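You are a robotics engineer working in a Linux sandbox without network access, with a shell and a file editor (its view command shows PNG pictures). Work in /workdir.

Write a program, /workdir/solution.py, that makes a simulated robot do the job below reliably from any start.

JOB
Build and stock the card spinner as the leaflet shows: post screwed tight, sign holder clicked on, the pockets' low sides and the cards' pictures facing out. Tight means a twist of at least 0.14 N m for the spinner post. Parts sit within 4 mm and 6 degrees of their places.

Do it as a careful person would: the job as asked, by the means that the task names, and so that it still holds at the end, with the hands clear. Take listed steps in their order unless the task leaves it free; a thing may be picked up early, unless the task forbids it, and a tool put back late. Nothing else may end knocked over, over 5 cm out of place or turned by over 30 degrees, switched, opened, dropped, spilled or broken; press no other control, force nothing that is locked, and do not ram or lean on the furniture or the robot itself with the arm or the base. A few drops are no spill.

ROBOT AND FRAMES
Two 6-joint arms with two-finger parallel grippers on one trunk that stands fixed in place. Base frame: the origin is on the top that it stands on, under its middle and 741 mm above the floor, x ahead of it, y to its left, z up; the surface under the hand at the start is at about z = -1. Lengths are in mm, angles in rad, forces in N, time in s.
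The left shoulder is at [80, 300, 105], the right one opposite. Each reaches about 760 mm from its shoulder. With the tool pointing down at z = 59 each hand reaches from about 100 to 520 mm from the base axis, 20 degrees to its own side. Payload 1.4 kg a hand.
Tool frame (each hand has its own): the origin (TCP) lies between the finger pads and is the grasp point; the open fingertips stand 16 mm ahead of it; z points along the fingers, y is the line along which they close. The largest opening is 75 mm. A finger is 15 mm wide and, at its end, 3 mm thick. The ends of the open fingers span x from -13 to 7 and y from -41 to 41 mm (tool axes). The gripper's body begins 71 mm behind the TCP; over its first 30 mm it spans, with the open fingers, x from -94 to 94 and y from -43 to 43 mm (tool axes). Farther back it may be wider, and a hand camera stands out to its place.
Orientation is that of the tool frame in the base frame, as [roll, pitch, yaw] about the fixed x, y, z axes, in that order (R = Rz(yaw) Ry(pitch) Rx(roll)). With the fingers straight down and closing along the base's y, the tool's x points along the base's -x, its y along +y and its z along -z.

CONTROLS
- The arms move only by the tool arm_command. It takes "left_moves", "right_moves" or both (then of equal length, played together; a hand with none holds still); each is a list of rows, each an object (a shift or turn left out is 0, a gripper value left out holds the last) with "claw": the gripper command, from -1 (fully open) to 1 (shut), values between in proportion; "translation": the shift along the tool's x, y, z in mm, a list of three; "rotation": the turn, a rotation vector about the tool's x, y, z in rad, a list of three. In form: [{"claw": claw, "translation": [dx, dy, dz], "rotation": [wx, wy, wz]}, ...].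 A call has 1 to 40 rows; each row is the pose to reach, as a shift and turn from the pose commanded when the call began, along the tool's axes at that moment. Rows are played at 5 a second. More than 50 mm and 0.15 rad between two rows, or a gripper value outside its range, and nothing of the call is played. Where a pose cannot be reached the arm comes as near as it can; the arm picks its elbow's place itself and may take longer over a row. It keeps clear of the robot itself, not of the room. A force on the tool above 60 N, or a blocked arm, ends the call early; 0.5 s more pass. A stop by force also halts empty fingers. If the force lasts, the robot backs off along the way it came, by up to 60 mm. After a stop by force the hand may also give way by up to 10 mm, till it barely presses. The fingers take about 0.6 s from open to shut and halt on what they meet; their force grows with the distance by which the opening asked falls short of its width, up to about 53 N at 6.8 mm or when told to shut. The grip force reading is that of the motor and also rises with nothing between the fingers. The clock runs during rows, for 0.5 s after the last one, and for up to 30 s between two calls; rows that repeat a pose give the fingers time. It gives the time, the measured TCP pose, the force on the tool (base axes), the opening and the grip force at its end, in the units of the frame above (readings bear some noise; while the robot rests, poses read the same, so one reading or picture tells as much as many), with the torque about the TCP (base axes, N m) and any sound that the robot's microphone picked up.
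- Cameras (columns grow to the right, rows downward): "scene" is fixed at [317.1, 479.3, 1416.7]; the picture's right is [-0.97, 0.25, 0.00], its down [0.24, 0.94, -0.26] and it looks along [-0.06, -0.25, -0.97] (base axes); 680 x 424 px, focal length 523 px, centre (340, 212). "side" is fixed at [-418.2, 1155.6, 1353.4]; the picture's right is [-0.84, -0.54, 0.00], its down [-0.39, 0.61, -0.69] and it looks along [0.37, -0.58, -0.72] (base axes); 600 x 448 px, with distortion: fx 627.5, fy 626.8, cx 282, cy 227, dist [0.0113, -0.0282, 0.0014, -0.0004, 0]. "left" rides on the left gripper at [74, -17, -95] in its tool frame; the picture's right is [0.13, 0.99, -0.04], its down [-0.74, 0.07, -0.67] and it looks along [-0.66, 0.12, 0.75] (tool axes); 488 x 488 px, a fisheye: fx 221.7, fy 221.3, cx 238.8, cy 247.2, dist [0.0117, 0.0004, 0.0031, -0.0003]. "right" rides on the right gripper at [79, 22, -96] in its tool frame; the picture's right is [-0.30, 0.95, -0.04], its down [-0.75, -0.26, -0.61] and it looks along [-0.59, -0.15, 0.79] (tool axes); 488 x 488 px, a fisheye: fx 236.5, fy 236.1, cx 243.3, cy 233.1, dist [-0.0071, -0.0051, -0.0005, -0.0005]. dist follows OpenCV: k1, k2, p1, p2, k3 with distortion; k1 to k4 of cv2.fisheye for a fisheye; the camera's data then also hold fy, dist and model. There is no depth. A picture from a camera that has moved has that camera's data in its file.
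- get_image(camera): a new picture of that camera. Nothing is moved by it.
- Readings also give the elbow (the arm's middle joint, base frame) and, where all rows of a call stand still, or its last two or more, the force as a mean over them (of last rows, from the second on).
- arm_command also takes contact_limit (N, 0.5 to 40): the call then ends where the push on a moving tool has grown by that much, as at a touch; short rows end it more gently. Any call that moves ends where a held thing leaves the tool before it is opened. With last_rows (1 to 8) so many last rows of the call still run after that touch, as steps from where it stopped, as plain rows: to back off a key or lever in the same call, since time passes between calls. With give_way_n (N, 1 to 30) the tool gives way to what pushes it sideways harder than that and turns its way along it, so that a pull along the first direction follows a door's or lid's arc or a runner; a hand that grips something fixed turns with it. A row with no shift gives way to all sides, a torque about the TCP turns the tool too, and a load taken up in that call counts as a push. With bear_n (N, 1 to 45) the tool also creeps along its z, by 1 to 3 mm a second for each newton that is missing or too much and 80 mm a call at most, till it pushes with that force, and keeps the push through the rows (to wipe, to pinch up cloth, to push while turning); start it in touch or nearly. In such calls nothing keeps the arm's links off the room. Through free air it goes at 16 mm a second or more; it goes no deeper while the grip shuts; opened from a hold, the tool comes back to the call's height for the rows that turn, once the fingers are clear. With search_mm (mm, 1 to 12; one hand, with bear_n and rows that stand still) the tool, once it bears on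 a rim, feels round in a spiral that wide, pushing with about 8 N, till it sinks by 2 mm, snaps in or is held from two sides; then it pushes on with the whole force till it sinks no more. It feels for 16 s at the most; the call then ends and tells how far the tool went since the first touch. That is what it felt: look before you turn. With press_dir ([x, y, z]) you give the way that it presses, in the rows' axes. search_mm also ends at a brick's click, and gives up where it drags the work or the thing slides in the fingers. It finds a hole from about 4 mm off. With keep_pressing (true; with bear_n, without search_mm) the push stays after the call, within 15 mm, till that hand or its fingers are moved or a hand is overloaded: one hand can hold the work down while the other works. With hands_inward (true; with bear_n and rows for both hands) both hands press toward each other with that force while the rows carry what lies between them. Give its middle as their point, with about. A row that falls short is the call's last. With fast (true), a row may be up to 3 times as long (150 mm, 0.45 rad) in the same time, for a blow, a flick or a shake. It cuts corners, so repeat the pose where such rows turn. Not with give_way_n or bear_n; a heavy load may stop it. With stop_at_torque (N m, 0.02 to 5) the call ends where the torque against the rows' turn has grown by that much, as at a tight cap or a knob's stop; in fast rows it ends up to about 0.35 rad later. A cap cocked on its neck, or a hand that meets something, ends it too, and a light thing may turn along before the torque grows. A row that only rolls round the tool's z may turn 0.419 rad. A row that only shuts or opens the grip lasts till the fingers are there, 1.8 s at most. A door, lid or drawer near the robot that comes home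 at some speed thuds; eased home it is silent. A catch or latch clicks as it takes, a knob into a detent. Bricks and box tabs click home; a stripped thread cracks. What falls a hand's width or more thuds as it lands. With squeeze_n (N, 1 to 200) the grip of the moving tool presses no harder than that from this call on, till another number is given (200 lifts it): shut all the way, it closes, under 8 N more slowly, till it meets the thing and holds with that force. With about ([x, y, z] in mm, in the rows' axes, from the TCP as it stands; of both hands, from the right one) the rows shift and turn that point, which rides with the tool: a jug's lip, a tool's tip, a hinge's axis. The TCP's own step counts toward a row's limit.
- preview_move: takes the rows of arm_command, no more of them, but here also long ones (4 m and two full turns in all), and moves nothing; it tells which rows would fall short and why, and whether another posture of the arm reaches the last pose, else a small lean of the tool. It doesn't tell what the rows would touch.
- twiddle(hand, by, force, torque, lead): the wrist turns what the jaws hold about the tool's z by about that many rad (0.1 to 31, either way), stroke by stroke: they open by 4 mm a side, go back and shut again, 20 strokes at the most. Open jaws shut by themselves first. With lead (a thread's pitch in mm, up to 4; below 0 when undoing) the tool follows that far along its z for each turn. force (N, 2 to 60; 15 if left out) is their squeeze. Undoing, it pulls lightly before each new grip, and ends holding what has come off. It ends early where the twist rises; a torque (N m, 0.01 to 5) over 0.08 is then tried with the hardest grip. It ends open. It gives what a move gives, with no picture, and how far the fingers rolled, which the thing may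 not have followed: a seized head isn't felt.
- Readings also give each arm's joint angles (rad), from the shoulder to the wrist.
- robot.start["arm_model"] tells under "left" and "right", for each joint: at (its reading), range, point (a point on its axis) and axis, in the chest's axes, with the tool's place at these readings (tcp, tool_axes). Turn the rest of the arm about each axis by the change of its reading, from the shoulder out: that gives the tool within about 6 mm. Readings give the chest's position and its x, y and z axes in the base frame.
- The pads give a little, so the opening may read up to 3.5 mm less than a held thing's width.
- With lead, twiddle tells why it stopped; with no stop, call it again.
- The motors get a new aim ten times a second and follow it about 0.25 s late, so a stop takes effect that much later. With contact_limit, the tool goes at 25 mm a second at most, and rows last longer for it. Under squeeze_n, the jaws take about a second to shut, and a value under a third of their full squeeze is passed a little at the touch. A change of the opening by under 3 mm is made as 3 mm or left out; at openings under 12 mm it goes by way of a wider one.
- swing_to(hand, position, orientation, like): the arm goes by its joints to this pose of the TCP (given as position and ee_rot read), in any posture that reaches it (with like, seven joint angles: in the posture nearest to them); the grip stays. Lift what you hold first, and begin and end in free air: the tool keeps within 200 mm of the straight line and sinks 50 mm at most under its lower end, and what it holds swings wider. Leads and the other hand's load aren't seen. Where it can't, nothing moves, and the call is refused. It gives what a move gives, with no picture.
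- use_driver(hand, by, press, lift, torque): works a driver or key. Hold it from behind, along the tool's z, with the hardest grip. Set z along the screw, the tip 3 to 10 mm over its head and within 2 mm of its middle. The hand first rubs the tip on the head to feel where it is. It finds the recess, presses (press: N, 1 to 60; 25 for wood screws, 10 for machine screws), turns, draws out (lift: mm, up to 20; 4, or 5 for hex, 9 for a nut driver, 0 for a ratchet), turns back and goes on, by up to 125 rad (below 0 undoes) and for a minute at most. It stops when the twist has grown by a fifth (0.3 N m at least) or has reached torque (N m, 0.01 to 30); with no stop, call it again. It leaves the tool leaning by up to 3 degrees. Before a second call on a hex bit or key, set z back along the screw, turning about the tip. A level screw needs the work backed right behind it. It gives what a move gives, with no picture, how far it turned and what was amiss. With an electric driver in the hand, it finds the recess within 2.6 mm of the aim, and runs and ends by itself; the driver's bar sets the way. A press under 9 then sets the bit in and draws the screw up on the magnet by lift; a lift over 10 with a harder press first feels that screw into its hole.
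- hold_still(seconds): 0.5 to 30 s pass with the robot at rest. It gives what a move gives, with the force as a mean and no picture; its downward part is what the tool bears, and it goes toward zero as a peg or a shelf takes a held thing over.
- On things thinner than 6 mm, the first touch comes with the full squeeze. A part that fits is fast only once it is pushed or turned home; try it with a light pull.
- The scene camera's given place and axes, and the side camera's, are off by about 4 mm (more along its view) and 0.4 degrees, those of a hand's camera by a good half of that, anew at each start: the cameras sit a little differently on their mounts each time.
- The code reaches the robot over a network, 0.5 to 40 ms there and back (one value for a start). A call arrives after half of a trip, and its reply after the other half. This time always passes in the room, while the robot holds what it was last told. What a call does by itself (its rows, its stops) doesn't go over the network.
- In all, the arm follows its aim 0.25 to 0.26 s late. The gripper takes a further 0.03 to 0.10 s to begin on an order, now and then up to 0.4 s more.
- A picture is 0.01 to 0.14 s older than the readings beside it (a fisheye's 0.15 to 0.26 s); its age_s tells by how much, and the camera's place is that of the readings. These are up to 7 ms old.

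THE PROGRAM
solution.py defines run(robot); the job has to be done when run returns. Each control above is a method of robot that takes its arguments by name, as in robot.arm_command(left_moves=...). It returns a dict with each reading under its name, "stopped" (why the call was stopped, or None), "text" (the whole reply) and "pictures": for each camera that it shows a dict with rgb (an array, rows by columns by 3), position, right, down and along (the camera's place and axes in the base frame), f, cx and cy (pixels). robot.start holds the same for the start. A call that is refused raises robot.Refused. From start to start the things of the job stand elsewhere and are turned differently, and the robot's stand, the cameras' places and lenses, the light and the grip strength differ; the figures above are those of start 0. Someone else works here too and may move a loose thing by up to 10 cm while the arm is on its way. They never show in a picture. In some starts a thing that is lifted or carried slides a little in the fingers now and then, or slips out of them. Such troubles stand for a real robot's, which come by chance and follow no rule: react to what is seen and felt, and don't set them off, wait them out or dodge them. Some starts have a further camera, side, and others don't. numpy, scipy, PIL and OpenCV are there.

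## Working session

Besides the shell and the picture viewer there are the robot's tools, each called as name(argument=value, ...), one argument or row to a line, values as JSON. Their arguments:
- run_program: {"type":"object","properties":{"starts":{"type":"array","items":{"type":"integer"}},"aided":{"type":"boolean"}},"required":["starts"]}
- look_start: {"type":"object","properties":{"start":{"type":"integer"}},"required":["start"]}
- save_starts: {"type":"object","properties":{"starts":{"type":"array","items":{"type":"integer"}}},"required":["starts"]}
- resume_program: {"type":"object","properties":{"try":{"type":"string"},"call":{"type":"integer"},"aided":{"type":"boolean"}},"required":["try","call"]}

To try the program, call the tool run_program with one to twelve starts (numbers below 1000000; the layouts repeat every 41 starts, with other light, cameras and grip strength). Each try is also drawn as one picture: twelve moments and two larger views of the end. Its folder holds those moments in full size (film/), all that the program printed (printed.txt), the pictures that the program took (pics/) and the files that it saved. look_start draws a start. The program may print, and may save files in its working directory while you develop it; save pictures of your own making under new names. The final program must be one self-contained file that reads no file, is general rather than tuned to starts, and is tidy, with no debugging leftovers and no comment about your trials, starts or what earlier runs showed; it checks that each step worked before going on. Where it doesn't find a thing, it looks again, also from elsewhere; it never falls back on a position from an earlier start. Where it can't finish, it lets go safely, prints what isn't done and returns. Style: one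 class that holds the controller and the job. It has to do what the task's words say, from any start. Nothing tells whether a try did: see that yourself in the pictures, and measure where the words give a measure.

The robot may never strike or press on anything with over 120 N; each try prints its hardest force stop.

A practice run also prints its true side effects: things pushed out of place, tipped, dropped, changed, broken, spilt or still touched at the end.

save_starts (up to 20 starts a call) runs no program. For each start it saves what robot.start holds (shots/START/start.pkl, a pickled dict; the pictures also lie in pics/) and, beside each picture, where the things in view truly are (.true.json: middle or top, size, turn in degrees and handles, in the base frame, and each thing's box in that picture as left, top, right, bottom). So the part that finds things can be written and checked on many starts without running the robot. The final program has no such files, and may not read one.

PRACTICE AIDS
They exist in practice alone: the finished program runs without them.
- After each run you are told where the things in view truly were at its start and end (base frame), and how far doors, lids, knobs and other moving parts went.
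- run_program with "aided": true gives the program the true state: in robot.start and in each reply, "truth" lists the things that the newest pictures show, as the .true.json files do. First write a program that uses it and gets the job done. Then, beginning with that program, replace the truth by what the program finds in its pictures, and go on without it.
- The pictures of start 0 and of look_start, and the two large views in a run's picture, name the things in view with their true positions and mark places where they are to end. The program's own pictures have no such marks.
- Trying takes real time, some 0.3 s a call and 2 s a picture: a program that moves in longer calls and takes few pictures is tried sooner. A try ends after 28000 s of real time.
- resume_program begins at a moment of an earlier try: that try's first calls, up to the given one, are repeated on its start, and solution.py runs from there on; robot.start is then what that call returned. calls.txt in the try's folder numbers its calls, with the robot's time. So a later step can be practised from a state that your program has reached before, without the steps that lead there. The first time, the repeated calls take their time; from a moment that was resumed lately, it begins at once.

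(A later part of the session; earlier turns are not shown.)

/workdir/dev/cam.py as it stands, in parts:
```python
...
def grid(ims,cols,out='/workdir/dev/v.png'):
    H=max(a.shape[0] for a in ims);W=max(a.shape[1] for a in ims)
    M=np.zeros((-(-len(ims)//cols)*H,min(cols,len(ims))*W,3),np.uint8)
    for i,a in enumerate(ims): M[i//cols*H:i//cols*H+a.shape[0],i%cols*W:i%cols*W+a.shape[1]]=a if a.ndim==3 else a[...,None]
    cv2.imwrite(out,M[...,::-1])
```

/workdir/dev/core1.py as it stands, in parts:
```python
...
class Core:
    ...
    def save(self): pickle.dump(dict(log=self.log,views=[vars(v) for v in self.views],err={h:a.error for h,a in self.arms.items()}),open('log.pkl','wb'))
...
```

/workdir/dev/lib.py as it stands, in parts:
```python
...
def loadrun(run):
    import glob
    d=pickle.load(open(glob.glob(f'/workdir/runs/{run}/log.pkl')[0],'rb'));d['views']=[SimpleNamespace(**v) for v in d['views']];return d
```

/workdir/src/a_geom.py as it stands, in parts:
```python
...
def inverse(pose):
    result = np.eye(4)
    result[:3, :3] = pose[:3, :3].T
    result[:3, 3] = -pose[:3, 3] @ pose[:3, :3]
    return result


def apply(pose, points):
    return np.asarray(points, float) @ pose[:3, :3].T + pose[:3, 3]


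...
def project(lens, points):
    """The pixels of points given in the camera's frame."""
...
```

View /workdir/dev/v.png

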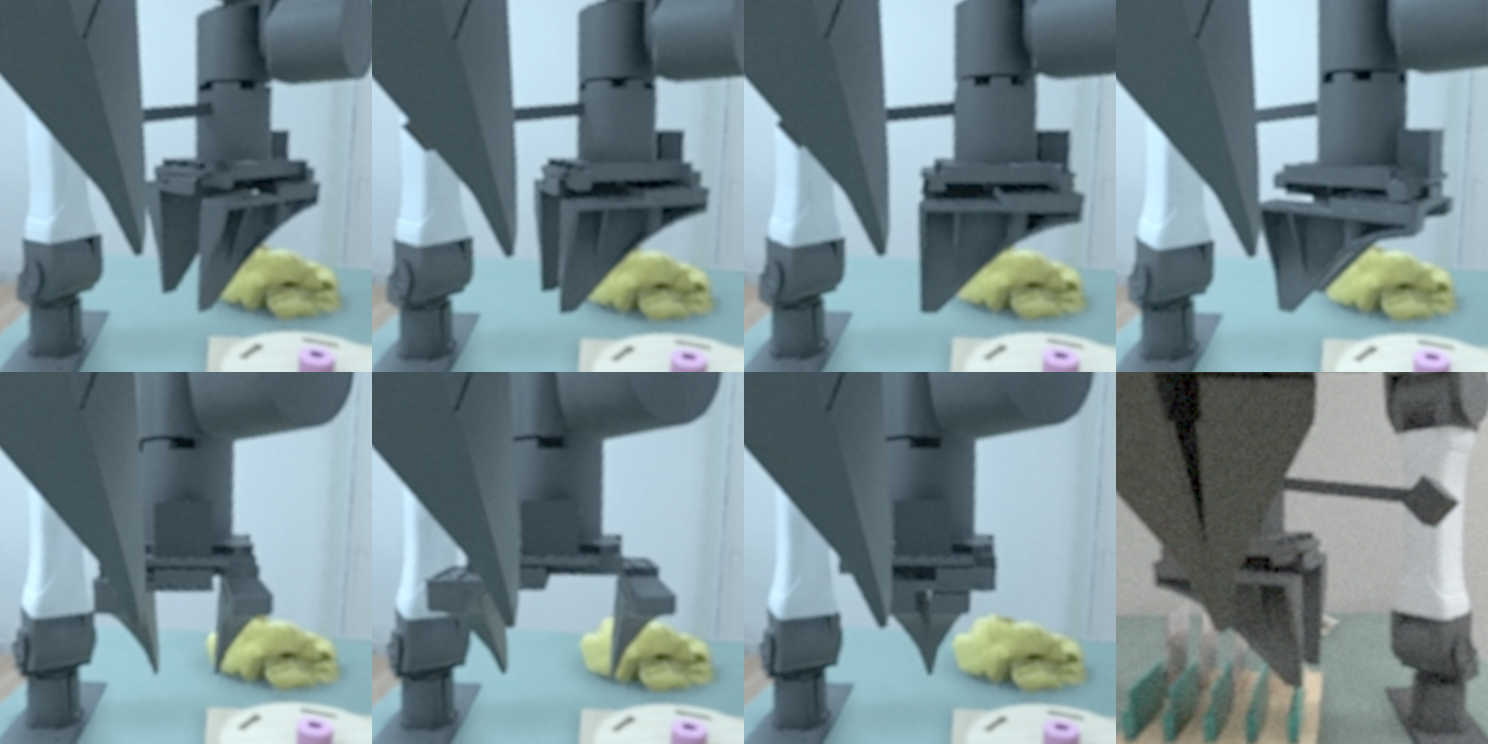

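```bash
cd /workdir && ls && ls dev src runs && cat src/a_geom.py
```

```text
dev
pics
runs
shots
solution.py
src
start0
dev:
an.py
an2.py
an3.py
base0.py
base1.py
cam.py
core1.py
kin.py
kin0.py
lib.py
m0.png
m1.png
mask.png
mont.py
sfm.py
tab.py
tcal.py
top0.png
top1.png
truth.py
v.png
v1.png

runs:
002_start1
005_start38
006_start0
006_start41
006_start82
007_start10
007_start19
007_start22
007_start26
007_start4
008_start25
008_start4

src:
a_geom.py
"""Builds and stocks a card spinner with two soft arms and their hand cameras.

Lengths are in mm and angles in rad; a pose is a 4 x 4 matrix in the base frame.
"""
import itertools
from types import SimpleNamespace

import cv2
import numpy as np
from scipy.optimize import least_squares
from scipy.spatial.transform import Rotation

DEG = np.pi / 180
HANDS = ("left", "right")
UP = np.array([0.0, 0.0, 1.0])


# ---------------------------------------------------------------------------- poses

def shift(x=0.0, y=0.0, z=0.0):
    pose = np.eye(4)
    pose[:3, 3] = x, y, z
    return pose


def turn(axis, angle):
    """A turn about the x (0), y (1) or z (2) axis."""
    i, j = (axis + 1) % 3, (axis + 2) % 3
    pose = np.eye(4)
    pose[i, i] = pose[j, j] = np.cos(angle)
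    pose[j, i] = np.sin(angle)
    pose[i, j] = -pose[j, i]
    return pose


def to_pose(vector):
    """The pose for a shift and a rotation vector, six numbers in all."""
    pose = shift(*vector[:3])
    pose[:3, :3] = cv2.Rodrigues(np.array(vector[3:6], float))[0]
    return pose


def to_vector(pose):
    return np.r_[pose[:3, 3], Rotation.from_matrix(pose[:3, :3]).as_rotvec()]


def inverse(pose):
    result = np.eye(4)
    result[:3, :3] = pose[:3, :3].T
    result[:3, 3] = -pose[:3, 3] @ pose[:3, :3]
    return result


def apply(pose, points):
    return np.asarray(points, float) @ pose[:3, :3].T + pose[:3, 3]


def difference(goal, pose):
    """The shift and turn, in base axes, that take pose to goal."""
    return np.r_[goal[:3, 3] - pose[:3, 3], to_vector(goal @ inverse(pose))[3:]]


def nudged(pose, vector):
    """The pose shifted, and turned about its own origin, along the base axes."""
    result = to_pose(np.r_[0, 0, 0, vector[3:6]]) @ pose
    result[:3, 3] = pose[:3, 3] + vector[:3]
    return result


def heading(pose):
    return np.arctan2(pose[1, 0], pose[0, 0])


def lean(pose):
    return np.arccos(np.clip(pose[2, 2], -1, 1))


def upright(place, yaw=0.0):
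    return shift(*place) @ turn(2, yaw)


def wrap(angle, period=2 * np.pi):
    return (angle + period / 2) % period - period / 2


def norm(vectors):
    return np.linalg.norm(vectors, axis=-1)


def unit(vectors):
    return vectors / (norm(vectors)[..., None] + 1e-12)


# ---------------------------------------------------------------------------- arms

ARM_ROOT = {"left": np.array([60.0, 300.0, 105.0]), "right": np.array([60.0, -300.0, 105.0])}
SHOULDER, UPPER_ARM, FOREARM, WRIST = 20.0, 264.0, (245.0, 60.0), 74.0
LINKS = [(2, shift(SHOULDER)), (1, shift(z=UPPER_ARM)), (1, shift(FOREARM[0], 0, FOREARM[1])),
         (1, shift(WRIST)), (2, shift()), (0, turn(1, np.pi / 2) @ shift(44.0, 0, 166.3))]
JOINT_LOW = np.array([-2.0, -1.5, -1.5, -1.5, -1.5, -2.03])
JOINT_HIGH = np.array([2.0, 2.0, 1.45, 1.505, 1.5, 2.03])
LINK_MASS = np.array([0.0, 1.47, 0.98, 0.47, 0.4, 0.7])
JOINT_SAG = np.array([0.05, 0.045, 0.06, 0.18, 0.9, 0.3]) * DEG    # per N m, unseen by the motors
FIRST_JOINT_PLAY = 0.13 * DEG


def chain(hand, joints):
    """The joints' places and axes, and the tool's pose."""
    pose, places, axes = shift(*ARM_ROOT[hand]), [], []
    for (axis, link), angle in zip(LINKS, joints):
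        places.append(pose[:3, 3])
        axes.append(pose[:3, axis])
        pose = pose @ turn(axis, angle) @ link
    return np.array(places), np.array(axes), pose


def forward(hand, joints):
    return chain(hand, joints)[2]


def solve(hand, pose):
    """The joint angles for a tool pose; they are NaN beyond the arm's length."""
    wrist = pose @ inverse(LINKS[5][1])
    x, y, z = wrist[:3, 3] - ARM_ROOT[hand]
    swing = np.arctan2(y, x)
    axes = turn(2, -swing) @ wrist
    pitch = np.arctan2(-axes[2, 0], axes[0, 0])
    out, up = np.hypot(x, y) - SHOULDER - WRIST * np.cos(pitch), z + WRIST * np.sin(pitch)
    span = np.hypot(out, up)
    cosine = (UPPER_ARM ** 2 + span ** 2 - np.hypot(*FOREARM) ** 2) / (2 * UPPER_ARM * span)
    if cosine > 0.99:
        return np.full(6, np.nan)
    upper = np.arctan2(out, up) - np.arccos(cosine)
    fore = (np.arctan2(UPPER_ARM * np.cos(upper) - up, out - UPPER_ARM * np.sin(upper))
            + np.arctan2(FOREARM[1], FOREARM[0]))
    return np.array([swing, upper, fore - upper, pitch - fore,
                     np.arcsin(np.clip(axes[1, 0], -1, 1)), np.arctan2(-axes[1, 2], axes[1, 1])])


def joint_room(joints):
    """The angle left to the nearest joint end; negative out of reach."""
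    return np.nan_to_num(np.minimum(joints - JOINT_LOW, JOINT_HIGH - joints).min(), nan=-1.0)


def torques(hand, joints, force, point):
    """The joint torques (N m) of a force (N) at a point."""
    places, axes, _ = chain(hand, joints)
    return (np.cross(point - places, force) * axes).sum(1) / 1000


def sag(hand, joints, load=0.0):
    """How far the joints give under the arm's weight and a load (kg) in the hand."""
    places, axes, tool = chain(hand, joints)
    middles = np.vstack([(places[:-1] + places[1:]) / 2, places[5] + 80 * tool[:3, 2], tool[:3, 3]])
    masses = np.r_[LINK_MASS, load]
    moment = np.cumsum((middles * masses[:, None])[::-1], 0)[:0:-1]
    lever = moment - np.cumsum(masses[::-1])[:0:-1, None] * places
    return JOINT_SAG * 9.81e-3 * (lever[:, 0] * axes[:, 1] - lever[:, 1] * axes[:, 0])


# ---------------------------------------------------------------------------- cameras

def camera_pose(picture):
    left, _, right = np.linalg.svd(np.array([picture[k] for k in ("right", "down", "along")]).T)
    pose = shift(*picture["position"])
    pose[:3, :3] = left @ right
    return pose


def lens_of(picture):
    dist = np.array(picture.get("dist", np.zeros(5)), float)
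    fisheye = picture.get("model") == "fisheye"
    return SimpleNamespace(focal=np.array([picture["f"], picture.get("fy", picture["f"])]),
                           centre=np.array([picture["cx"], picture["cy"]]), fisheye=fisheye,
                           radial=np.r_[dist[::-1] if fisheye else dist[[4, 1, 0]], 1.0])


def project(lens, points):
    """The pixels of points given in the camera's frame."""
    off_axis = norm(points[..., :2]) + 1e-9
    if lens.fisheye:
        radius = np.arctan2(off_axis, points[..., 2])
    else:
        radius = off_axis / np.maximum(points[..., 2], 1e-3)
    radius = radius * np.polyval(lens.radial, np.minimum(radius, 1.3) ** 2)
    return points[..., :2] * (radius / off_axis)[..., None] * lens.focal + lens.centre


def sight_lines(lens, pixels):
    """The unit directions, in the camera's frame, of pixels."""
    plane = (np.asarray(pixels, float) - lens.centre) / lens.focal
    radius = bent = norm(plane) + 1e-9
    for _ in range(6):
        radius = bent / np.polyval(lens.radial, np.minimum(radius, 1.3) ** 2)
    angle = radius if lens.fisheye else np.arctan(radius)
    return np.concatenate([plane * (np.sin(angle) / bent)[..., None], np.cos(angle)[..., None]], -1)


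def match_views(views):
    """Sight lines to the same features in two views: the views' indices and both directions."""
    sift, found, rows = cv2.SIFT_create(contrastThreshold=0.015, enable_precise_upscale=True), [], []
    for view in views:
        keys, looks = sift.detectAndCompute(cv2.cvtColor(view.rgb, cv2.COLOR_RGB2GRAY), None)
        found.append((np.array([key.pt for key in keys]), np.sqrt(looks / looks.sum(1)[:, None])))
    for i, j in itertools.combinations(range(len(views)), 2):
        unlike = np.sqrt(np.maximum(2 - 2 * found[i][1] @ found[j][1].T, 0))
        best, nearest = unlike.argmin(1), np.partition(unlike, 1, axis=1)
        here, there = found[i][0], found[j][0][best]
        good = ((nearest[:, 0] < 0.72 * nearest[:, 1]) & (norm(here - there) > 5)
                & (unlike.argmin(0)[best] == np.arange(len(best))))
        rows.append(np.hstack([np.tile([i, j], (good.sum(), 1)),
                               sight_lines(views[i].lens, here[good]),
                               sight_lines(views[j].lens, there[good])]))
    rows = np.vstack(rows)
    return rows[:, 0].astype(int), rows[:, 1].astype(int), rows[:, 2:5], rows[:, 5:8]


def sight_line_misses(cameras, matches):
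    """By what angle matched sight lines miss each other, and its slopes by both cameras' poses."""
    i, j, here, there = matches
    a = np.einsum("nij,nj->ni", cameras[i, :3, :3], here)
    b = np.einsum("nij,nj->ni", cameras[j, :3, :3], there)
    between = cameras[j, :3, 3] - cameras[i, :3, 3]
    normal, by_a, by_b = np.cross(a, b), np.cross(b, between), np.cross(between, a)
    size = np.hypot(norm(by_a), norm(by_b)) + 1e-6
    slopes = np.hstack([-normal, np.cross(a, by_a), normal, np.cross(b, by_b)])
    return (normal * between).sum(1) / size, slopes / size[:, None]


def calibrate(views):
    """Both arms' joint offsets and camera mount errors, such that their views agree."""
    matches, count = match_views(views), len(views)
    arm_spread = np.r_[np.array([0.4, 0.4, 0.5, 3, 2, 2]) * DEG, 2, 2, 3, np.full(3, 0.2 * DEG)]
    view_spread = np.r_[np.full(3, 0.35), np.full(3, 0.06 * DEG)]
    spread = np.r_[np.tile(arm_spread, 2), np.tile(view_spread, count)]

    def cameras(values):
        poses = []
        for view, own in zip(views, values[24:].reshape(-1, 6)):
            arm = values[12 * HANDS.index(view.hand):]
            tool = forward(view.hand, view.joints + arm[:6])
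            poses.append(nudged(tool @ nudged(view.mount, arm[6:12]), own))
        return np.array(poses)

    values = np.zeros(len(spread))
    columns = np.hstack([6 * index[:, None] + np.arange(6) for index in matches[:2]])
    for tolerance in np.r_[np.geomspace(0.05, 0.0015, 14), np.full(6, 0.0015)]:
        poses = cameras(values)
        misses, slopes = sight_line_misses(poses, matches)
        by_pose = np.zeros((len(misses), 6 * count))
        np.put_along_axis(by_pose, columns, slopes, 1)
        by_arm = [np.ravel([difference(*pair) for pair in zip(cameras(values + step), poses)]) / 1e-4
                  for step in 1e-4 * np.eye(len(values))[:24]]
        jacobian = np.hstack([by_pose @ np.transpose(by_arm), by_pose])
        weighted = jacobian.T * (tolerance / (tolerance ** 2 + misses ** 2 / 4)) ** 2
        values -= np.linalg.solve(weighted @ jacobian + np.diag(spread ** -2),
                                  weighted @ misses + values / spread ** 2)
    return dict(zip(HANDS, values[:24].reshape(2, 12))), int((abs(misses) < 0.003).sum())
```

```bash
cd /workdir && cat dev/core1.py && cat dev/lib.py dev/truth.py dev/cam.py
```

```text
import pickle
np.set_printoptions(precision=2,suppress=True,linewidth=190)
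def plog(*a):
    with open('trace.txt','a') as f: print(*a,file=f)
def hand_pose(place,yaw=0.0,pitch=0.0):
    return upright(place,yaw)@turn(1,np.pi-pitch)
class Core:
    def __init__(self, robot):
        self.robot=robot; self.log=[]; self.views=[]; self.truth=robot.start.get('truth')
        self.arms={h:SimpleNamespace(error=np.zeros(12),swing=None,load=0.0) for h in HANDS}
        self.note(robot.start)
        for a in self.arms.values(): a.aim=a.joints
    def note(self,reply):
        self.reply=reply
        for h,a in self.arms.items():
            a.read=shift(*reply[h+'_position']);a.read[:3,:3]=Rotation.from_euler('xyz',reply[h+'_ee_rot']).as_matrix()
            a.joints=solve(h,a.read); s=a.joints[0]
            a.swing=s if a.swing is None else np.clip(a.swing,s-FIRST_JOINT_PLAY,s+FIRST_JOINT_PLAY)
            a.gap=reply[h+'_finger_gap'];a.force=np.array(reply[h+'_force']);a.torque=np.array(reply[h+'_torque'])
    def lj(self,h):
        a=self.arms[h];return np.r_[a.swing,a.joints[1:]]+sag(h,a.joints,a.load)
    def pose(self,h): return forward(h,self.lj(h)+self.arms[h].error[:6])
    def motors(self,h,pose):
        a=self.arms[h];q=solve(h,pose);return q-a.error[:6]-sag(h,q,a.load)
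    def tell(self,h,tag):
        d=self.reply;a=self.arms[h]
        ex=[l for l in d['text'].split('\n') if not l.startswith(('left_','right_','time_s','chest','left joints','right joints'))]
        plog(len(self.log)+len(self.views)+1,h[0],tag,self.pose(h)[:3,3].round(1),'lag',(a.read[:3,3]-forward(h,a.aim)[:3,3]).round(1),'F',d[h+'_force'],'T',d[h+'_torque'],'gap',d[h+'_finger_gap'],d[h+'_grip_force'],'t',d['time_s'],*ex)
        self.log.append((tag,h,a.aim.copy(),a.joints.copy(),{k:v for k,v in d.items() if k!='pictures'}))
    def play(self,h,aims,gap=None,tag='',**kw):
        a=self.arms[h];back=inverse(forward(h,a.aim));rows=[]
        for q in aims:
            assert joint_room(q)>-0.02,q
            v=to_vector(back@forward(h,q));rows.append(dict(translation=v[:3].tolist(),rotation=v[3:].tolist()))
            if gap is not None: rows[-1]['claw']=float(1-gap/37.5)
        self.note(self.robot.arm_command(**{h+'_moves':rows},**kw));a.aim=np.array(aims[-1]);self.tell(h,tag)
        if self.reply['stopped'] or 'out of reach' in self.reply['text'] or 'bear_n' in kw or 'give_way_n' in kw: a.aim=a.joints;return False
        return True
    def sync(self,h):
        a=self.arms[h];T=a.read;q=a.joints
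        self.note(self.robot.swing_to(hand=h,position=T[:3,3].tolist(),orientation=Rotation.from_matrix(T[:3,:3]).as_euler('xyz').tolist()));a.aim=q;self.tell(h,'sync')
    def jgo(self,h,q,hold=1,**kw):
        q0=self.arms[h].aim;q=np.array(q,float)
        for n in range(1,39):
            P=[forward(h,q0+(q-q0)*i/n) for i in range(n+1)];D=np.array([difference(x,y) for x,y in zip(P,P[1:])])
            if norm(D[:,:3]).max()<45 and norm(D[:,3:]).max()<.14: break
        return self.play(h,[q0+(q-q0)*min(i,n)/n for i in range(1,n+1+hold)],**kw)
    def line(self,h,T,step=25,hold=1,frm=None,**kw):
        T0=self.pose(h) if frm is None else frm;d=difference(T,T0);n=int(max(1,np.ceil(norm(d[:3])/step),np.ceil(norm(d[3:])/.12)))
        return self.play(h,[self.motors(h,nudged(T0,d*min(i,n)/n)) for i in range(1,n+1+hold)],**kw)
    def settle(self,h,T,n=4,gain=1.0,tol=0.4,dither=0,rows=1):
        a=self.arms[h];E=[]
        for k in range(n+1):
            e=norm(difference(T,self.pose(h))[:3]);E.append(e)
            if e<tol or k==n: break
            dq=solve(h,T)-solve(h,self.pose(h));aim=a.aim+gain*dq
            self.play(h,[aim+dither*x*np.sign(dq) for x in ((1,-.8,.6,-.4,0) if dither else (0,)*rows)],tag='settle')
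        return E
    def look(self,h,tag=''):
        r=self.robot.get_image(camera=h);p=r['pictures'][h];self.truth=r.get('truth')
        v=SimpleNamespace(hand=h,lens=lens_of(p),rgb=np.array(p['rgb']),pose=camera_pose(p),tag=tag,truth=self.truth,call=len(self.log)+len(self.views)+1)
        if h in HANDS:
            a=self.arms[h];v.joints=self.lj(h);v.mount=inverse(a.read)@v.pose;a.mount=nudged(v.mount,a.error[6:]);v.tool=self.pose(h);v.pose=v.tool@a.mount;v.gap=a.gap
        v.tools={k:(self.pose(k),self.arms[k].gap) for k in HANDS}
        self.views.append(v);return v
    def save(self): pickle.dump(dict(log=self.log,views=[vars(v) for v in self.views],err={h:a.error for h,a in self.arms.items()}),open('log.pkl','wb'))
    def park(self,h): self.jgo(h,[0.9 if h=='left' else -0.9,-0.3,0.2,1.3,0,0])
    def survey(self,centre):
        rng=np.random.default_rng(1);V=[]
        for h in HANDS:
            a=self.arms[h].joints[0];self.line(h,hand_pose(self.pose(h)[:3,3]+[0,0,45],a,.12));self.jgo(h,[a,-.2,.1,1.3,0,0]);self.sync(h);self.park(h)
        for h in HANDS:
            Q=[]
            while len(Q)<12:
                q=rng.uniform([-1.3,-.7,-1,.5,-.7,-1.7],[1.3,.8,.8,1.5,.7,1.7]);T=forward(h,q);p=T[:3,3];c=apply(T,[78,0,-95])
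                if p[2]<180 or p[2]>330 or c[2]<190 or max(p[0],c[0])>centre[0]+(-40 if p[2]<290 else 30) or np.hypot(*(c-ARM_ROOT[h])[:2])<150 or c[0]<120: continue
                if unit(np.array(centre)-c)@(T[:3,:3]@[-.5,0,.86])<0.88: continue
                Q.append(q)
            while Q:
                self.jgo(h,Q.pop(int(np.argmin([np.abs(x-self.arms[h].aim).sum() for x in Q]))),2);V.append(self.look(h,'survey'))
            self.park(h)
        c,n=calibrate(V)
        for h in HANDS: self.arms[h].error=c[h];plog(h,c[h][:6]/DEG,c[h][6:9],n)
    def true(self,name): return [t for t in self.truth if t['name']==name]
import sys,pickle,time;sys.path.insert(0,'/workdir/src')
from a_geom import *
from cam import grid
np.set_printoptions(precision=2,suppress=True,linewidth=190)
def loadrun(run):
    import glob
    d=pickle.load(open(glob.glob(f'/workdir/runs/{run}/log.pkl')[0],'rb'));d['views']=[SimpleNamespace(**v) for v in d['views']];return d
import json,glob,pickle,sys
def things(s):
    out={}
    for f in sorted(glob.glob(f'/workdir/shots/{s}/pics/*.true.json')):
        for t in json.load(open(f))['things']:
            out[(t['name'],tuple(t.get('centre',t.get('top',[]))))]=t
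    return sorted(out.values(),key=lambda t:(t['name'],t.get('centre')))
def start(s): return pickle.load(open(f'/workdir/shots/{s}/start.pkl','rb'))
if __name__=='__main__':
    for s in map(int,sys.argv[1:]):
        d=start(s)
        print('==',s,list(d['pictures']),d['pictures']['scene']['position'],d['pictures']['scene']['rgb'].shape,d['pictures']['scene']['f'])
        for t in things(s): print('  ',t['name'],t['centre'],t['size'],t['yaw'],t['tilt'],t['foot_top_z'])
import numpy as np, cv2
def project(c,P):
    P=np.asarray(P,float); d=P-np.asarray(c['position'])
    x=d@np.asarray(c['right']);y=d@np.asarray(c['down']);z=d@np.asarray(c['along'])
    fx=c['f'];fy=c.get('fy',fx); m=c.get('model')
    if m=='fisheye':
        r=np.hypot(x,y)+1e-12; th=np.arctan2(r,z);k=c['dist'];t2=th*th
        td=th*(1+t2*(k[0]+t2*(k[1]+t2*(k[2]+t2*k[3]))))
        u=x/r*td;v=y/r*td
    else:
        u=x/z;v=y/z
        if m=='radial':
            k=c['dist'];r2=u*u+v*v;g=1+r2*(k[0]+r2*(k[1]+r2*k[4]))
            u,v=u*g+2*k[2]*u*v+k[3]*(r2+2*u*u),v*g+k[2]*(r2+2*v*v)+2*k[3]*u*v
    return np.stack([u*fx+c['cx'],v*fy+c['cy']],-1)
def top(c,z=0,xr=(-100,750),yr=(-850,850),res=2):
    xs=np.arange(xr[1],xr[0],-res);ys=np.arange(yr[1],yr[0],-res)
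    Y,X=np.meshgrid(ys,xs); uv=project(c,np.stack([X,Y,np.full(X.shape,z)],-1)).astype(np.float32)
    return cv2.remap(c['rgb'],uv[...,0],uv[...,1],cv2.INTER_CUBIC)
def rays(c,uv):
    uv=np.asarray(uv,float);u=(uv[...,0]-c['cx'])/c['f'];v=(uv[...,1]-c['cy'])/c.get('fy',c['f'])
    if c.get('model')=='fisheye':
        td=np.hypot(u,v)+1e-12;th=td.copy();k=c['dist']
        for _ in range(8):
            t2=th*th;th=td/(1+t2*(k[0]+t2*(k[1]+t2*(k[2]+t2*k[3]))))
        d=np.stack([u/td*np.sin(th),v/td*np.sin(th),np.cos(th)],-1)
    else:
        d=np.stack([u,v,np.ones_like(u)],-1);d/=np.linalg.norm(d,axis=-1,keepdims=True)
    return d@np.array([c['right'],c['down'],c['along']])
def facing(c,P,w,h,res):
    """view of the plane through P that faces the camera, up = z"""
    P=np.array(P,float);a=P-c['position'];a/=np.linalg.norm(a);r=np.cross(a,[0,0,1]);r/=np.linalg.norm(r);d=np.cross(a,r)
    X,Y=np.meshgrid(np.arange(-w/2,w/2,res),np.arange(-h/2,h/2,res))
    uv=project(c,P+X[...,None]*r+Y[...,None]*d).astype(np.float32)
    return cv2.remap(c['rgb'],uv[...,0],uv[...,1],cv2.INTER_LANCZOS4)
def load(f):
    import json
    c=json.load(open(f[:-4]+'.json'));c={k:np.array(v) if isinstance(v,list) else v for k,v in c.items()};c['rgb']=cv2.imread(f)[...,::-1].copy();return c
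def grid(ims,cols,out='/workdir/dev/v.png'):
    H=max(a.shape[0] for a in ims);W=max(a.shape[1] for a in ims)
    M=np.zeros((-(-len(ims)//cols)*H,min(cols,len(ims))*W,3),np.uint8)
    for i,a in enumerate(ims): M[i//cols*H:i//cols*H+a.shape[0],i%cols*W:i%cols*W+a.shape[1]]=a if a.ndim==3 else a[...,None]
    cv2.imwrite(out,M[...,::-1])
```

View /workdir/start0/pics/000_side.png

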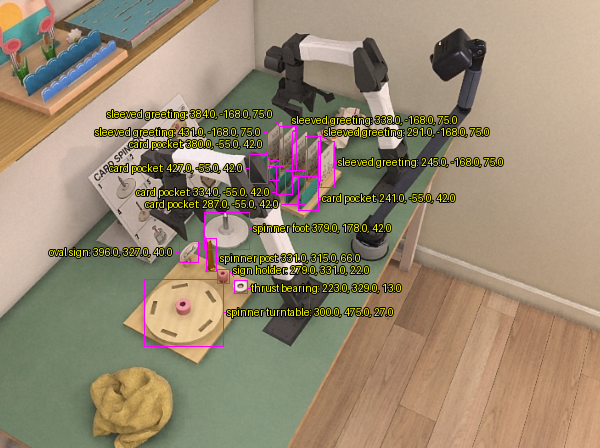

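```bash
cd /workdir && python3 dev/truth.py 0 && cat shots/0/pics/000_scene.true.json | head -c 1500; ls runs/006_start0 runs/006_start0/pics | head -80
```

```text
== 0 ['scene', 'right', 'left', 'side'] [ 317.1  479.3 1416.7] (424, 680, 3) 523.4
   card pocket [241.0, -55.0, 42.0] [97.0, 13.0, 74.0] 90.0 0 [5.0, 79.0]
   card pocket [287.0, -55.0, 42.0] [97.0, 13.0, 74.0] 90.0 0 [5.0, 79.0]
   card pocket [334.0, -55.0, 42.0] [97.0, 13.0, 74.0] 90.0 0 [5.0, 79.0]
   card pocket [380.0, -55.0, 42.0] [97.0, 13.0, 74.0] 89.0 0 [5.0, 79.0]
   card pocket [427.0, -55.0, 42.0] [97.0, 13.0, 74.0] 90.0 0 [5.0, 79.0]
   oval sign [396.0, 327.0, 40.0] [74.0, 8.0, 63.0] 86.0 0 [8.0, 72.0]
   sign holder [279.0, 331.0, 22.0] [27.0, 27.0, 29.0] 70.0 0 [8.0, 37.0]
   sleeved greeting [245.0, -168.0, 75.0] [87.0, 3.0, 119.0] -90.0 4 [16.0, 135.0]
   sleeved greeting [291.0, -168.0, 75.0] [87.0, 3.0, 119.0] -90.0 4 [16.0, 135.0]
   sleeved greeting [338.0, -168.0, 75.0] [87.0, 3.0, 119.0] -90.0 4 [16.0, 135.0]
   sleeved greeting [384.0, -168.0, 75.0] [87.0, 3.0, 119.0] -90.0 4 [16.0, 135.0]
   sleeved greeting [431.0, -168.0, 75.0] [87.0, 3.0, 119.0] -90.0 4 [16.0, 135.0]
   spinner foot [379.0, 178.0, 42.0] [131.0, 131.0, 86.0] -99.0 0 [-1.0, 85.0]
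   spinner post [331.0, 315.0, 66.0] [23.0, 23.0, 116.0] 41.0 0 [8.0, 124.0]
   spinner turntable [300.0, 475.0, 27.0] [201.0, 201.0, 38.0] 118.0 0 [8.0, 46.0]
   thrust bearing [223.0, 329.0, 13.0] [38.0, 38.0, 10.0] -27.0 0 [8.0, 18.0]
{"time_s": 0.0, "things": [{"name": "thrust bearing", "centre": [223.0, 329.0, 13.0], "size": [38.0, 38.0, 10.0], "yaw": -27.0, "tilt": 0, "foot_top_z": [8.0, 18.0], "box": [353, 280, 368, 295]}, {"name": "spinner turntable", "centre": [300.0, 475.0, 27.0], "size": [201.0, 201.0, 38.0], "yaw": 118.0, "tilt": 0, "foot_top_z": [8.0, 46.0], "box": [307, 310, 385, 390]}, {"name": "oval sign", "centre": [396.0, 327.0, 40.0], "size": [74.0, 8.0, 63.0], "yaw": 86.0, "tilt": 0, "foot_top_z": [8.0, 72.0]}, {"name": "card pocket", "centre": [241.0, -55.0, 42.0], "size": [97.0, 13.0, 74.0], "yaw": 90.0, "tilt": 0, "foot_top_z": [5.0, 79.0], "box": [314, 134, 326, 174]}, {"name": "sleeved greeting", "centre": [245.0, -168.0, 75.0], "size": [87.0, 3.0, 119.0], "yaw": -90.0, "tilt": 4, "foot_top_z": [16.0, 135.0], "box": [302, 91, 315, 136]}, {"name": "card pocket", "centre": [287.0, -55.0, 42.0], "size": [97.0, 13.0, 74.0], "yaw": 90.0, "tilt": 0, "foot_top_z": [5.0, 79.0], "box": [298, 137, 310, 178]}, {"name": "sleeved greeting", "centre": [291.0, -168.0, 75.0], "size": [87.0, 3.0, 119.0], "yaw": -90.0, "tilt": 4, "foot_top_z": [16.0, 135.0], "box": [285, 94, 299, 140]}, {"name": "card pocket", "centre": [334.0, -55.0, 42.0], "size": [97.0, 13.0, 74.0], "yaw": 90.0, "tilt": 0, "foot_top_z": [5.0, 79.0], "box": [281, 141, 294, 182]}, {"name": "sleeved greeting", "centre": [338.0, -168.0, 75.0], "size": [87.0, 3.0, 119.0], "yaw": -90.0, "tilt": 4, "foot_top_z": [16.0, 135.0], "box": [268,runs/006_start0:
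calls.txt
film
film.png
log.pkl
pics
printed.txt
sfm_left.pkl
solution.py

runs/006_start0/pics:
000_left.json
000_left.png
000_right.json
000_right.png
000_scene.json
000_scene.png
000_side.json
000_side.png
041_left.json
041_left.png
043_left.json
043_left.png
045_left.json
045_left.png
048_left.json
048_left.png
050_left.json
050_left.png
052_left.json
052_left.png
055_left.json
055_left.png
057_left.json
057_left.png
059_left.json
059_left.png
062_left.json
062_left.png
064_left.json
064_left.png
066_left.json
066_left.png
069_left.json
069_left.png
071_left.json
071_left.png
073_left.json
073_left.png
075_left.json
075_left.png
078_left.json
078_left.png
080_left.json
080_left.png
082_left.json
082_left.png
085_left.json
085_left.png
087_left.json
087_left.png
089_left.json
089_left.png
092_left.json
092_left.png
094_left.json
094_left.png
096_left.json
096_left.png
099_left.json
099_left.png
101_left.json
101_left.png
103_left.json
103_left.png
106_left.json
106_left.png
108_right.json
108_right.png
110_right.json
```

```bash
cd /workdir && cat dev/mont.py; P=runs/006_start0/pics; ls $P | grep png | tr '\n' ' '; python3 dev/mont.py 3 1 0 $P/041_left.png $P/050_left.png $P/057_left.png $P/064_left.png $P/078_left.png $P/092_left.png
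```

```text
import sys,cv2,numpy as np,os
def mont(files,out,cols=3,scale=1.0,rot=False):
    ims=[]
    for f in files:
        a=cv2.imread(f)
        if rot and a.shape[0]==a.shape[1]: a=a[::-1,::-1].copy()
        a=cv2.resize(a,None,fx=scale,fy=scale,interpolation=cv2.INTER_CUBIC if scale>=1 else cv2.INTER_AREA)
        cv2.putText(a,os.path.basename(f)[:-4],(3,14),0,0.45,(0,255,255),1); ims.append(a)
    H=max(a.shape[0] for a in ims);W=max(a.shape[1] for a in ims)
    rows=-(-len(ims)//cols);M=np.zeros((rows*H,min(cols,len(ims))*W,3),np.uint8)
    for i,a in enumerate(ims): M[i//cols*H:i//cols*H+a.shape[0],i%cols*W:i%cols*W+a.shape[1]]=a
    cv2.imwrite(out,M)
if __name__=='__main__':
    mont(sys.argv[4:],'/workdir/dev/v.png',int(sys.argv[1]),float(sys.argv[2]),sys.argv[3]=='r')
000_left.png 000_right.png 000_scene.png 000_side.png 041_left.png 043_left.png 045_left.png 048_left.png 050_left.png 052_left.png 055_left.png 057_left.png 059_left.png 062_left.png 064_left.png 066_left.png 069_left.png 071_left.png 073_left.png 075_left.png 078_left.png 080_left.png 082_left.png 085_left.png 087_left.png 089_left.png 092_left.png 094_left.png 096_left.png 099_left.png 101_left.png 103_left.png 106_left.png 108_right.png 110_right.png 113_right.png 115_right.png 117_right.png 120_right.png 122_right.png 124_right.png 126_right.png 
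```

View /workdir/dev/v.png

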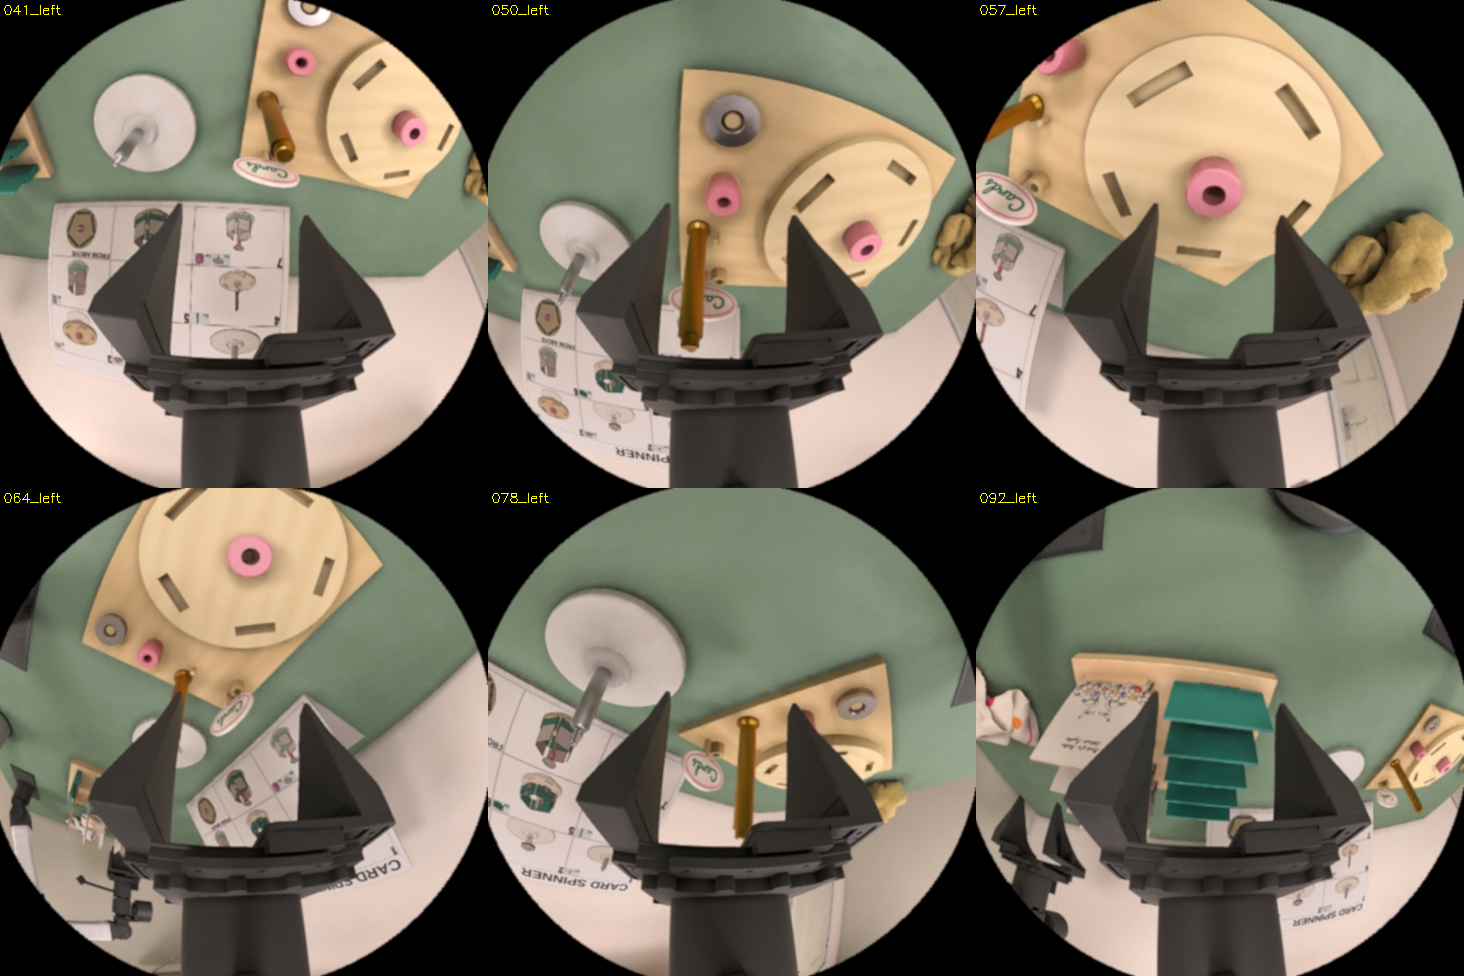

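```bash
cd /workdir/dev && cat > carve.py <<'E'
from lib import *
from collections import Counter
xs=np.arange(-110,30,1.);ys=np.arange(-90,90,1.);zs=np.arange(-125,25,1.)
G=np.stack(np.meshgrid(xs,ys,zs,indexing='ij'),-1).reshape(-1,3).astype(np.float32)
miss=np.zeros(len(G),np.int8);n=0
for run in ('008_start25','008_start4'):
    d=loadrun(run);print(Counter((v.tag,v.hand,round(v.gap),round(v.tools['left' if v.hand=='right' else 'right'][1])) for v in d['views']))
    for v in d['views']:
        o='left' if v.hand=='right' else 'right'
        if v.tag=='portrait': T,g=v.tools[o]
        elif v.tag=='own': T,g=v.tools[v.hand]
        else: continue
        if g<70: continue
        idx=np.nonzero(miss<2)[0]
        uv=project(v.lens,apply(inverse(v.pose)@T,G[idx])).round().astype(int).clip(0,487)
        im=v.rgb.astype(int);dark=(im.max(2)<110)&(np.ptp(im,axis=2)<22)
        miss[idx]+=~dark[uv[:,1],uv[:,0]];n+=1
V=(miss<2).reshape(len(xs),len(ys),len(zs));np.save('vox.npy',V)
for z in range(18,-110,-6):
    s=V[:,:,int(z-zs[0])];out=[]
    for sg in (1,-1):
        m=s[:,(ys*sg>=0)];yy=ys[ys*sg>=0]
        if m.any(): out.append((xs[m.any(1)][[0,-1]],yy[m.any(0)][[0,-1]]))
    print(z,*[f'x{a} y{b}' for a,b in out])
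ims=[cv2.resize((np.clip(V.sum(a)*4+60*V.any(a),0,255)).astype(np.uint8),None,fx=2,fy=2,interpolation=0) for a in range(3)]
grid(ims,3)
E
python3 carve.py
```

```text
Counter({('survey', 'left', 75, 75): 12, ('survey', 'right', 75, 75): 12, ('portrait', 'right', 75, 40): 9, ('portrait', 'left', 0, 40): 9, ('portrait', 'right', 75, 75): 1, ('own', 'left', 75, 75): 1, ('portrait', 'right', 75, 60): 1, ('own', 'left', 60, 75): 1, ('own', 'left', 40, 75): 1, ('portrait', 'right', 75, 20): 1, ('own', 'left', 20, 75): 1, ('portrait', 'right', 75, 10): 1, ('own', 'left', 10, 75): 1, ('portrait', 'right', 75, 0): 1, ('own', 'left', 0, 75): 1, ('portrait', 'left', 0, 75): 1, ('own', 'right', 75, 0): 1, ('portrait', 'left', 0, 60): 1, ('own', 'right', 60, 0): 1, ('own', 'right', 40, 0): 1, ('portrait', 'left', 0, 20): 1, ('own', 'right', 20, 0): 1, ('portrait', 'left', 0, 10): 1, ('own', 'right', 10, 0): 1, ('portrait', 'left', 0, 0): 1, ('own', 'right', 0, 0): 1})
Counter({('survey', 'left', 75, 75): 12, ('survey', 'right', 75, 75): 12, ('portrait', 'right', 75, 40): 9, ('portrait', 'left', 0, 40): 9, ('portrait', 'right', 75, 75): 1, ('own', 'left', 75, 75): 1, ('portrait', 'right', 75, 60): 1, ('own', 'left', 60, 75): 1, ('own', 'left', 40, 75): 1, ('portrait', 'right', 75, 20): 1, ('own', 'left', 20, 75): 1, ('portrait', 'right', 75, 10): 1, ('own', 'left', 10, 75): 1, ('portrait', 'right', 75, 0): 1, ('own', 'left', 0, 75): 1, ('portrait', 'left', 0, 75): 1, ('own', 'right', 75, 0): 1, ('portrait', 'left', 0, 60): 1, ('own', 'right', 60, 0): 1, ('own', 'right', 40, 0): 1, ('portrait', 'left', 0, 20): 1, ('own', 'right', 20, 0): 1, ('portrait', 'left', 0, 10): 1, ('own', 'right', 10, 0): 1, ('portrait', 'left', 0, 0): 1, ('own', 'right', 0, 0): 1})
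18 x[-92. -89.] y[77. 79.] x[-110.   -6.] y[-90. -47.]
12 x[-102.    5.] y[38. 76.] x[-110.  -12.] y[-90. -48.]
6 x[-110.    8.] y[38. 73.] x[-106.   19.] y[-90. -38.]
0 x[-60.   9.] y[37. 75.] x[-110.   22.] y[-90. -37.]
-6 x[-73.  10.] y[38. 89.] x[-110.   26.] y[-90. -37.]
-12 x[-84.  10.] y[38. 89.] x[-110.   20.] y[-90. -37.]
-18 x[-100.   10.] y[38. 87.] x[-110.   29.] y[-90. -37.]
-24 x[-110.   12.] y[38. 89.] x[-110.   29.] y[-90. -35.]
-30 x[-102.   28.] y[38. 89.] x[-110.   29.] y[-89. -33.]
-36 x[-110.   14.] y[36. 89.] x[-110.   29.] y[-83. -21.]
-42 x[-104.   24.] y[32. 84.] x[-110.   29.] y[-80. -22.]
-48 x[-110.   26.] y[21. 83.] x[-110.   29.] y[-78. -22.]
-54 x[-110.   29.] y[20. 75.] x[-110.   29.] y[-82. -19.]
-60 x[-110.   29.] y[ 4. 69.] x[-110.   29.] y[-68.  -6.]
-66 x[-110.   29.] y[ 0. 63.] x[-110.   29.] y[-66.   0.]
-72 x[-110.   29.] y[ 0. 55.] x[-110.   29.] y[-58.   0.]
-78 x[-110.   29.] y[ 0. 45.] x[-110.   29.] y[-51.   0.]
-84 x[-110.   29.] y[ 0. 36.] x[-110.   29.] y[-82.   0.]
-90 x[-110.   29.] y[ 0. 27.] x[-110.   29.] y[-88.   0.]
-96 x[-110.   29.] y[ 0. 25.] x[-110.   29.] y[-77.   0.]
-102 x[-110.   29.] y[ 0. 24.] x[-110.   29.] y[-90.   0.]
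-108 x[-110.   29.] y[ 0. 25.] x[-110.   29.] y[-90.   0.]
```

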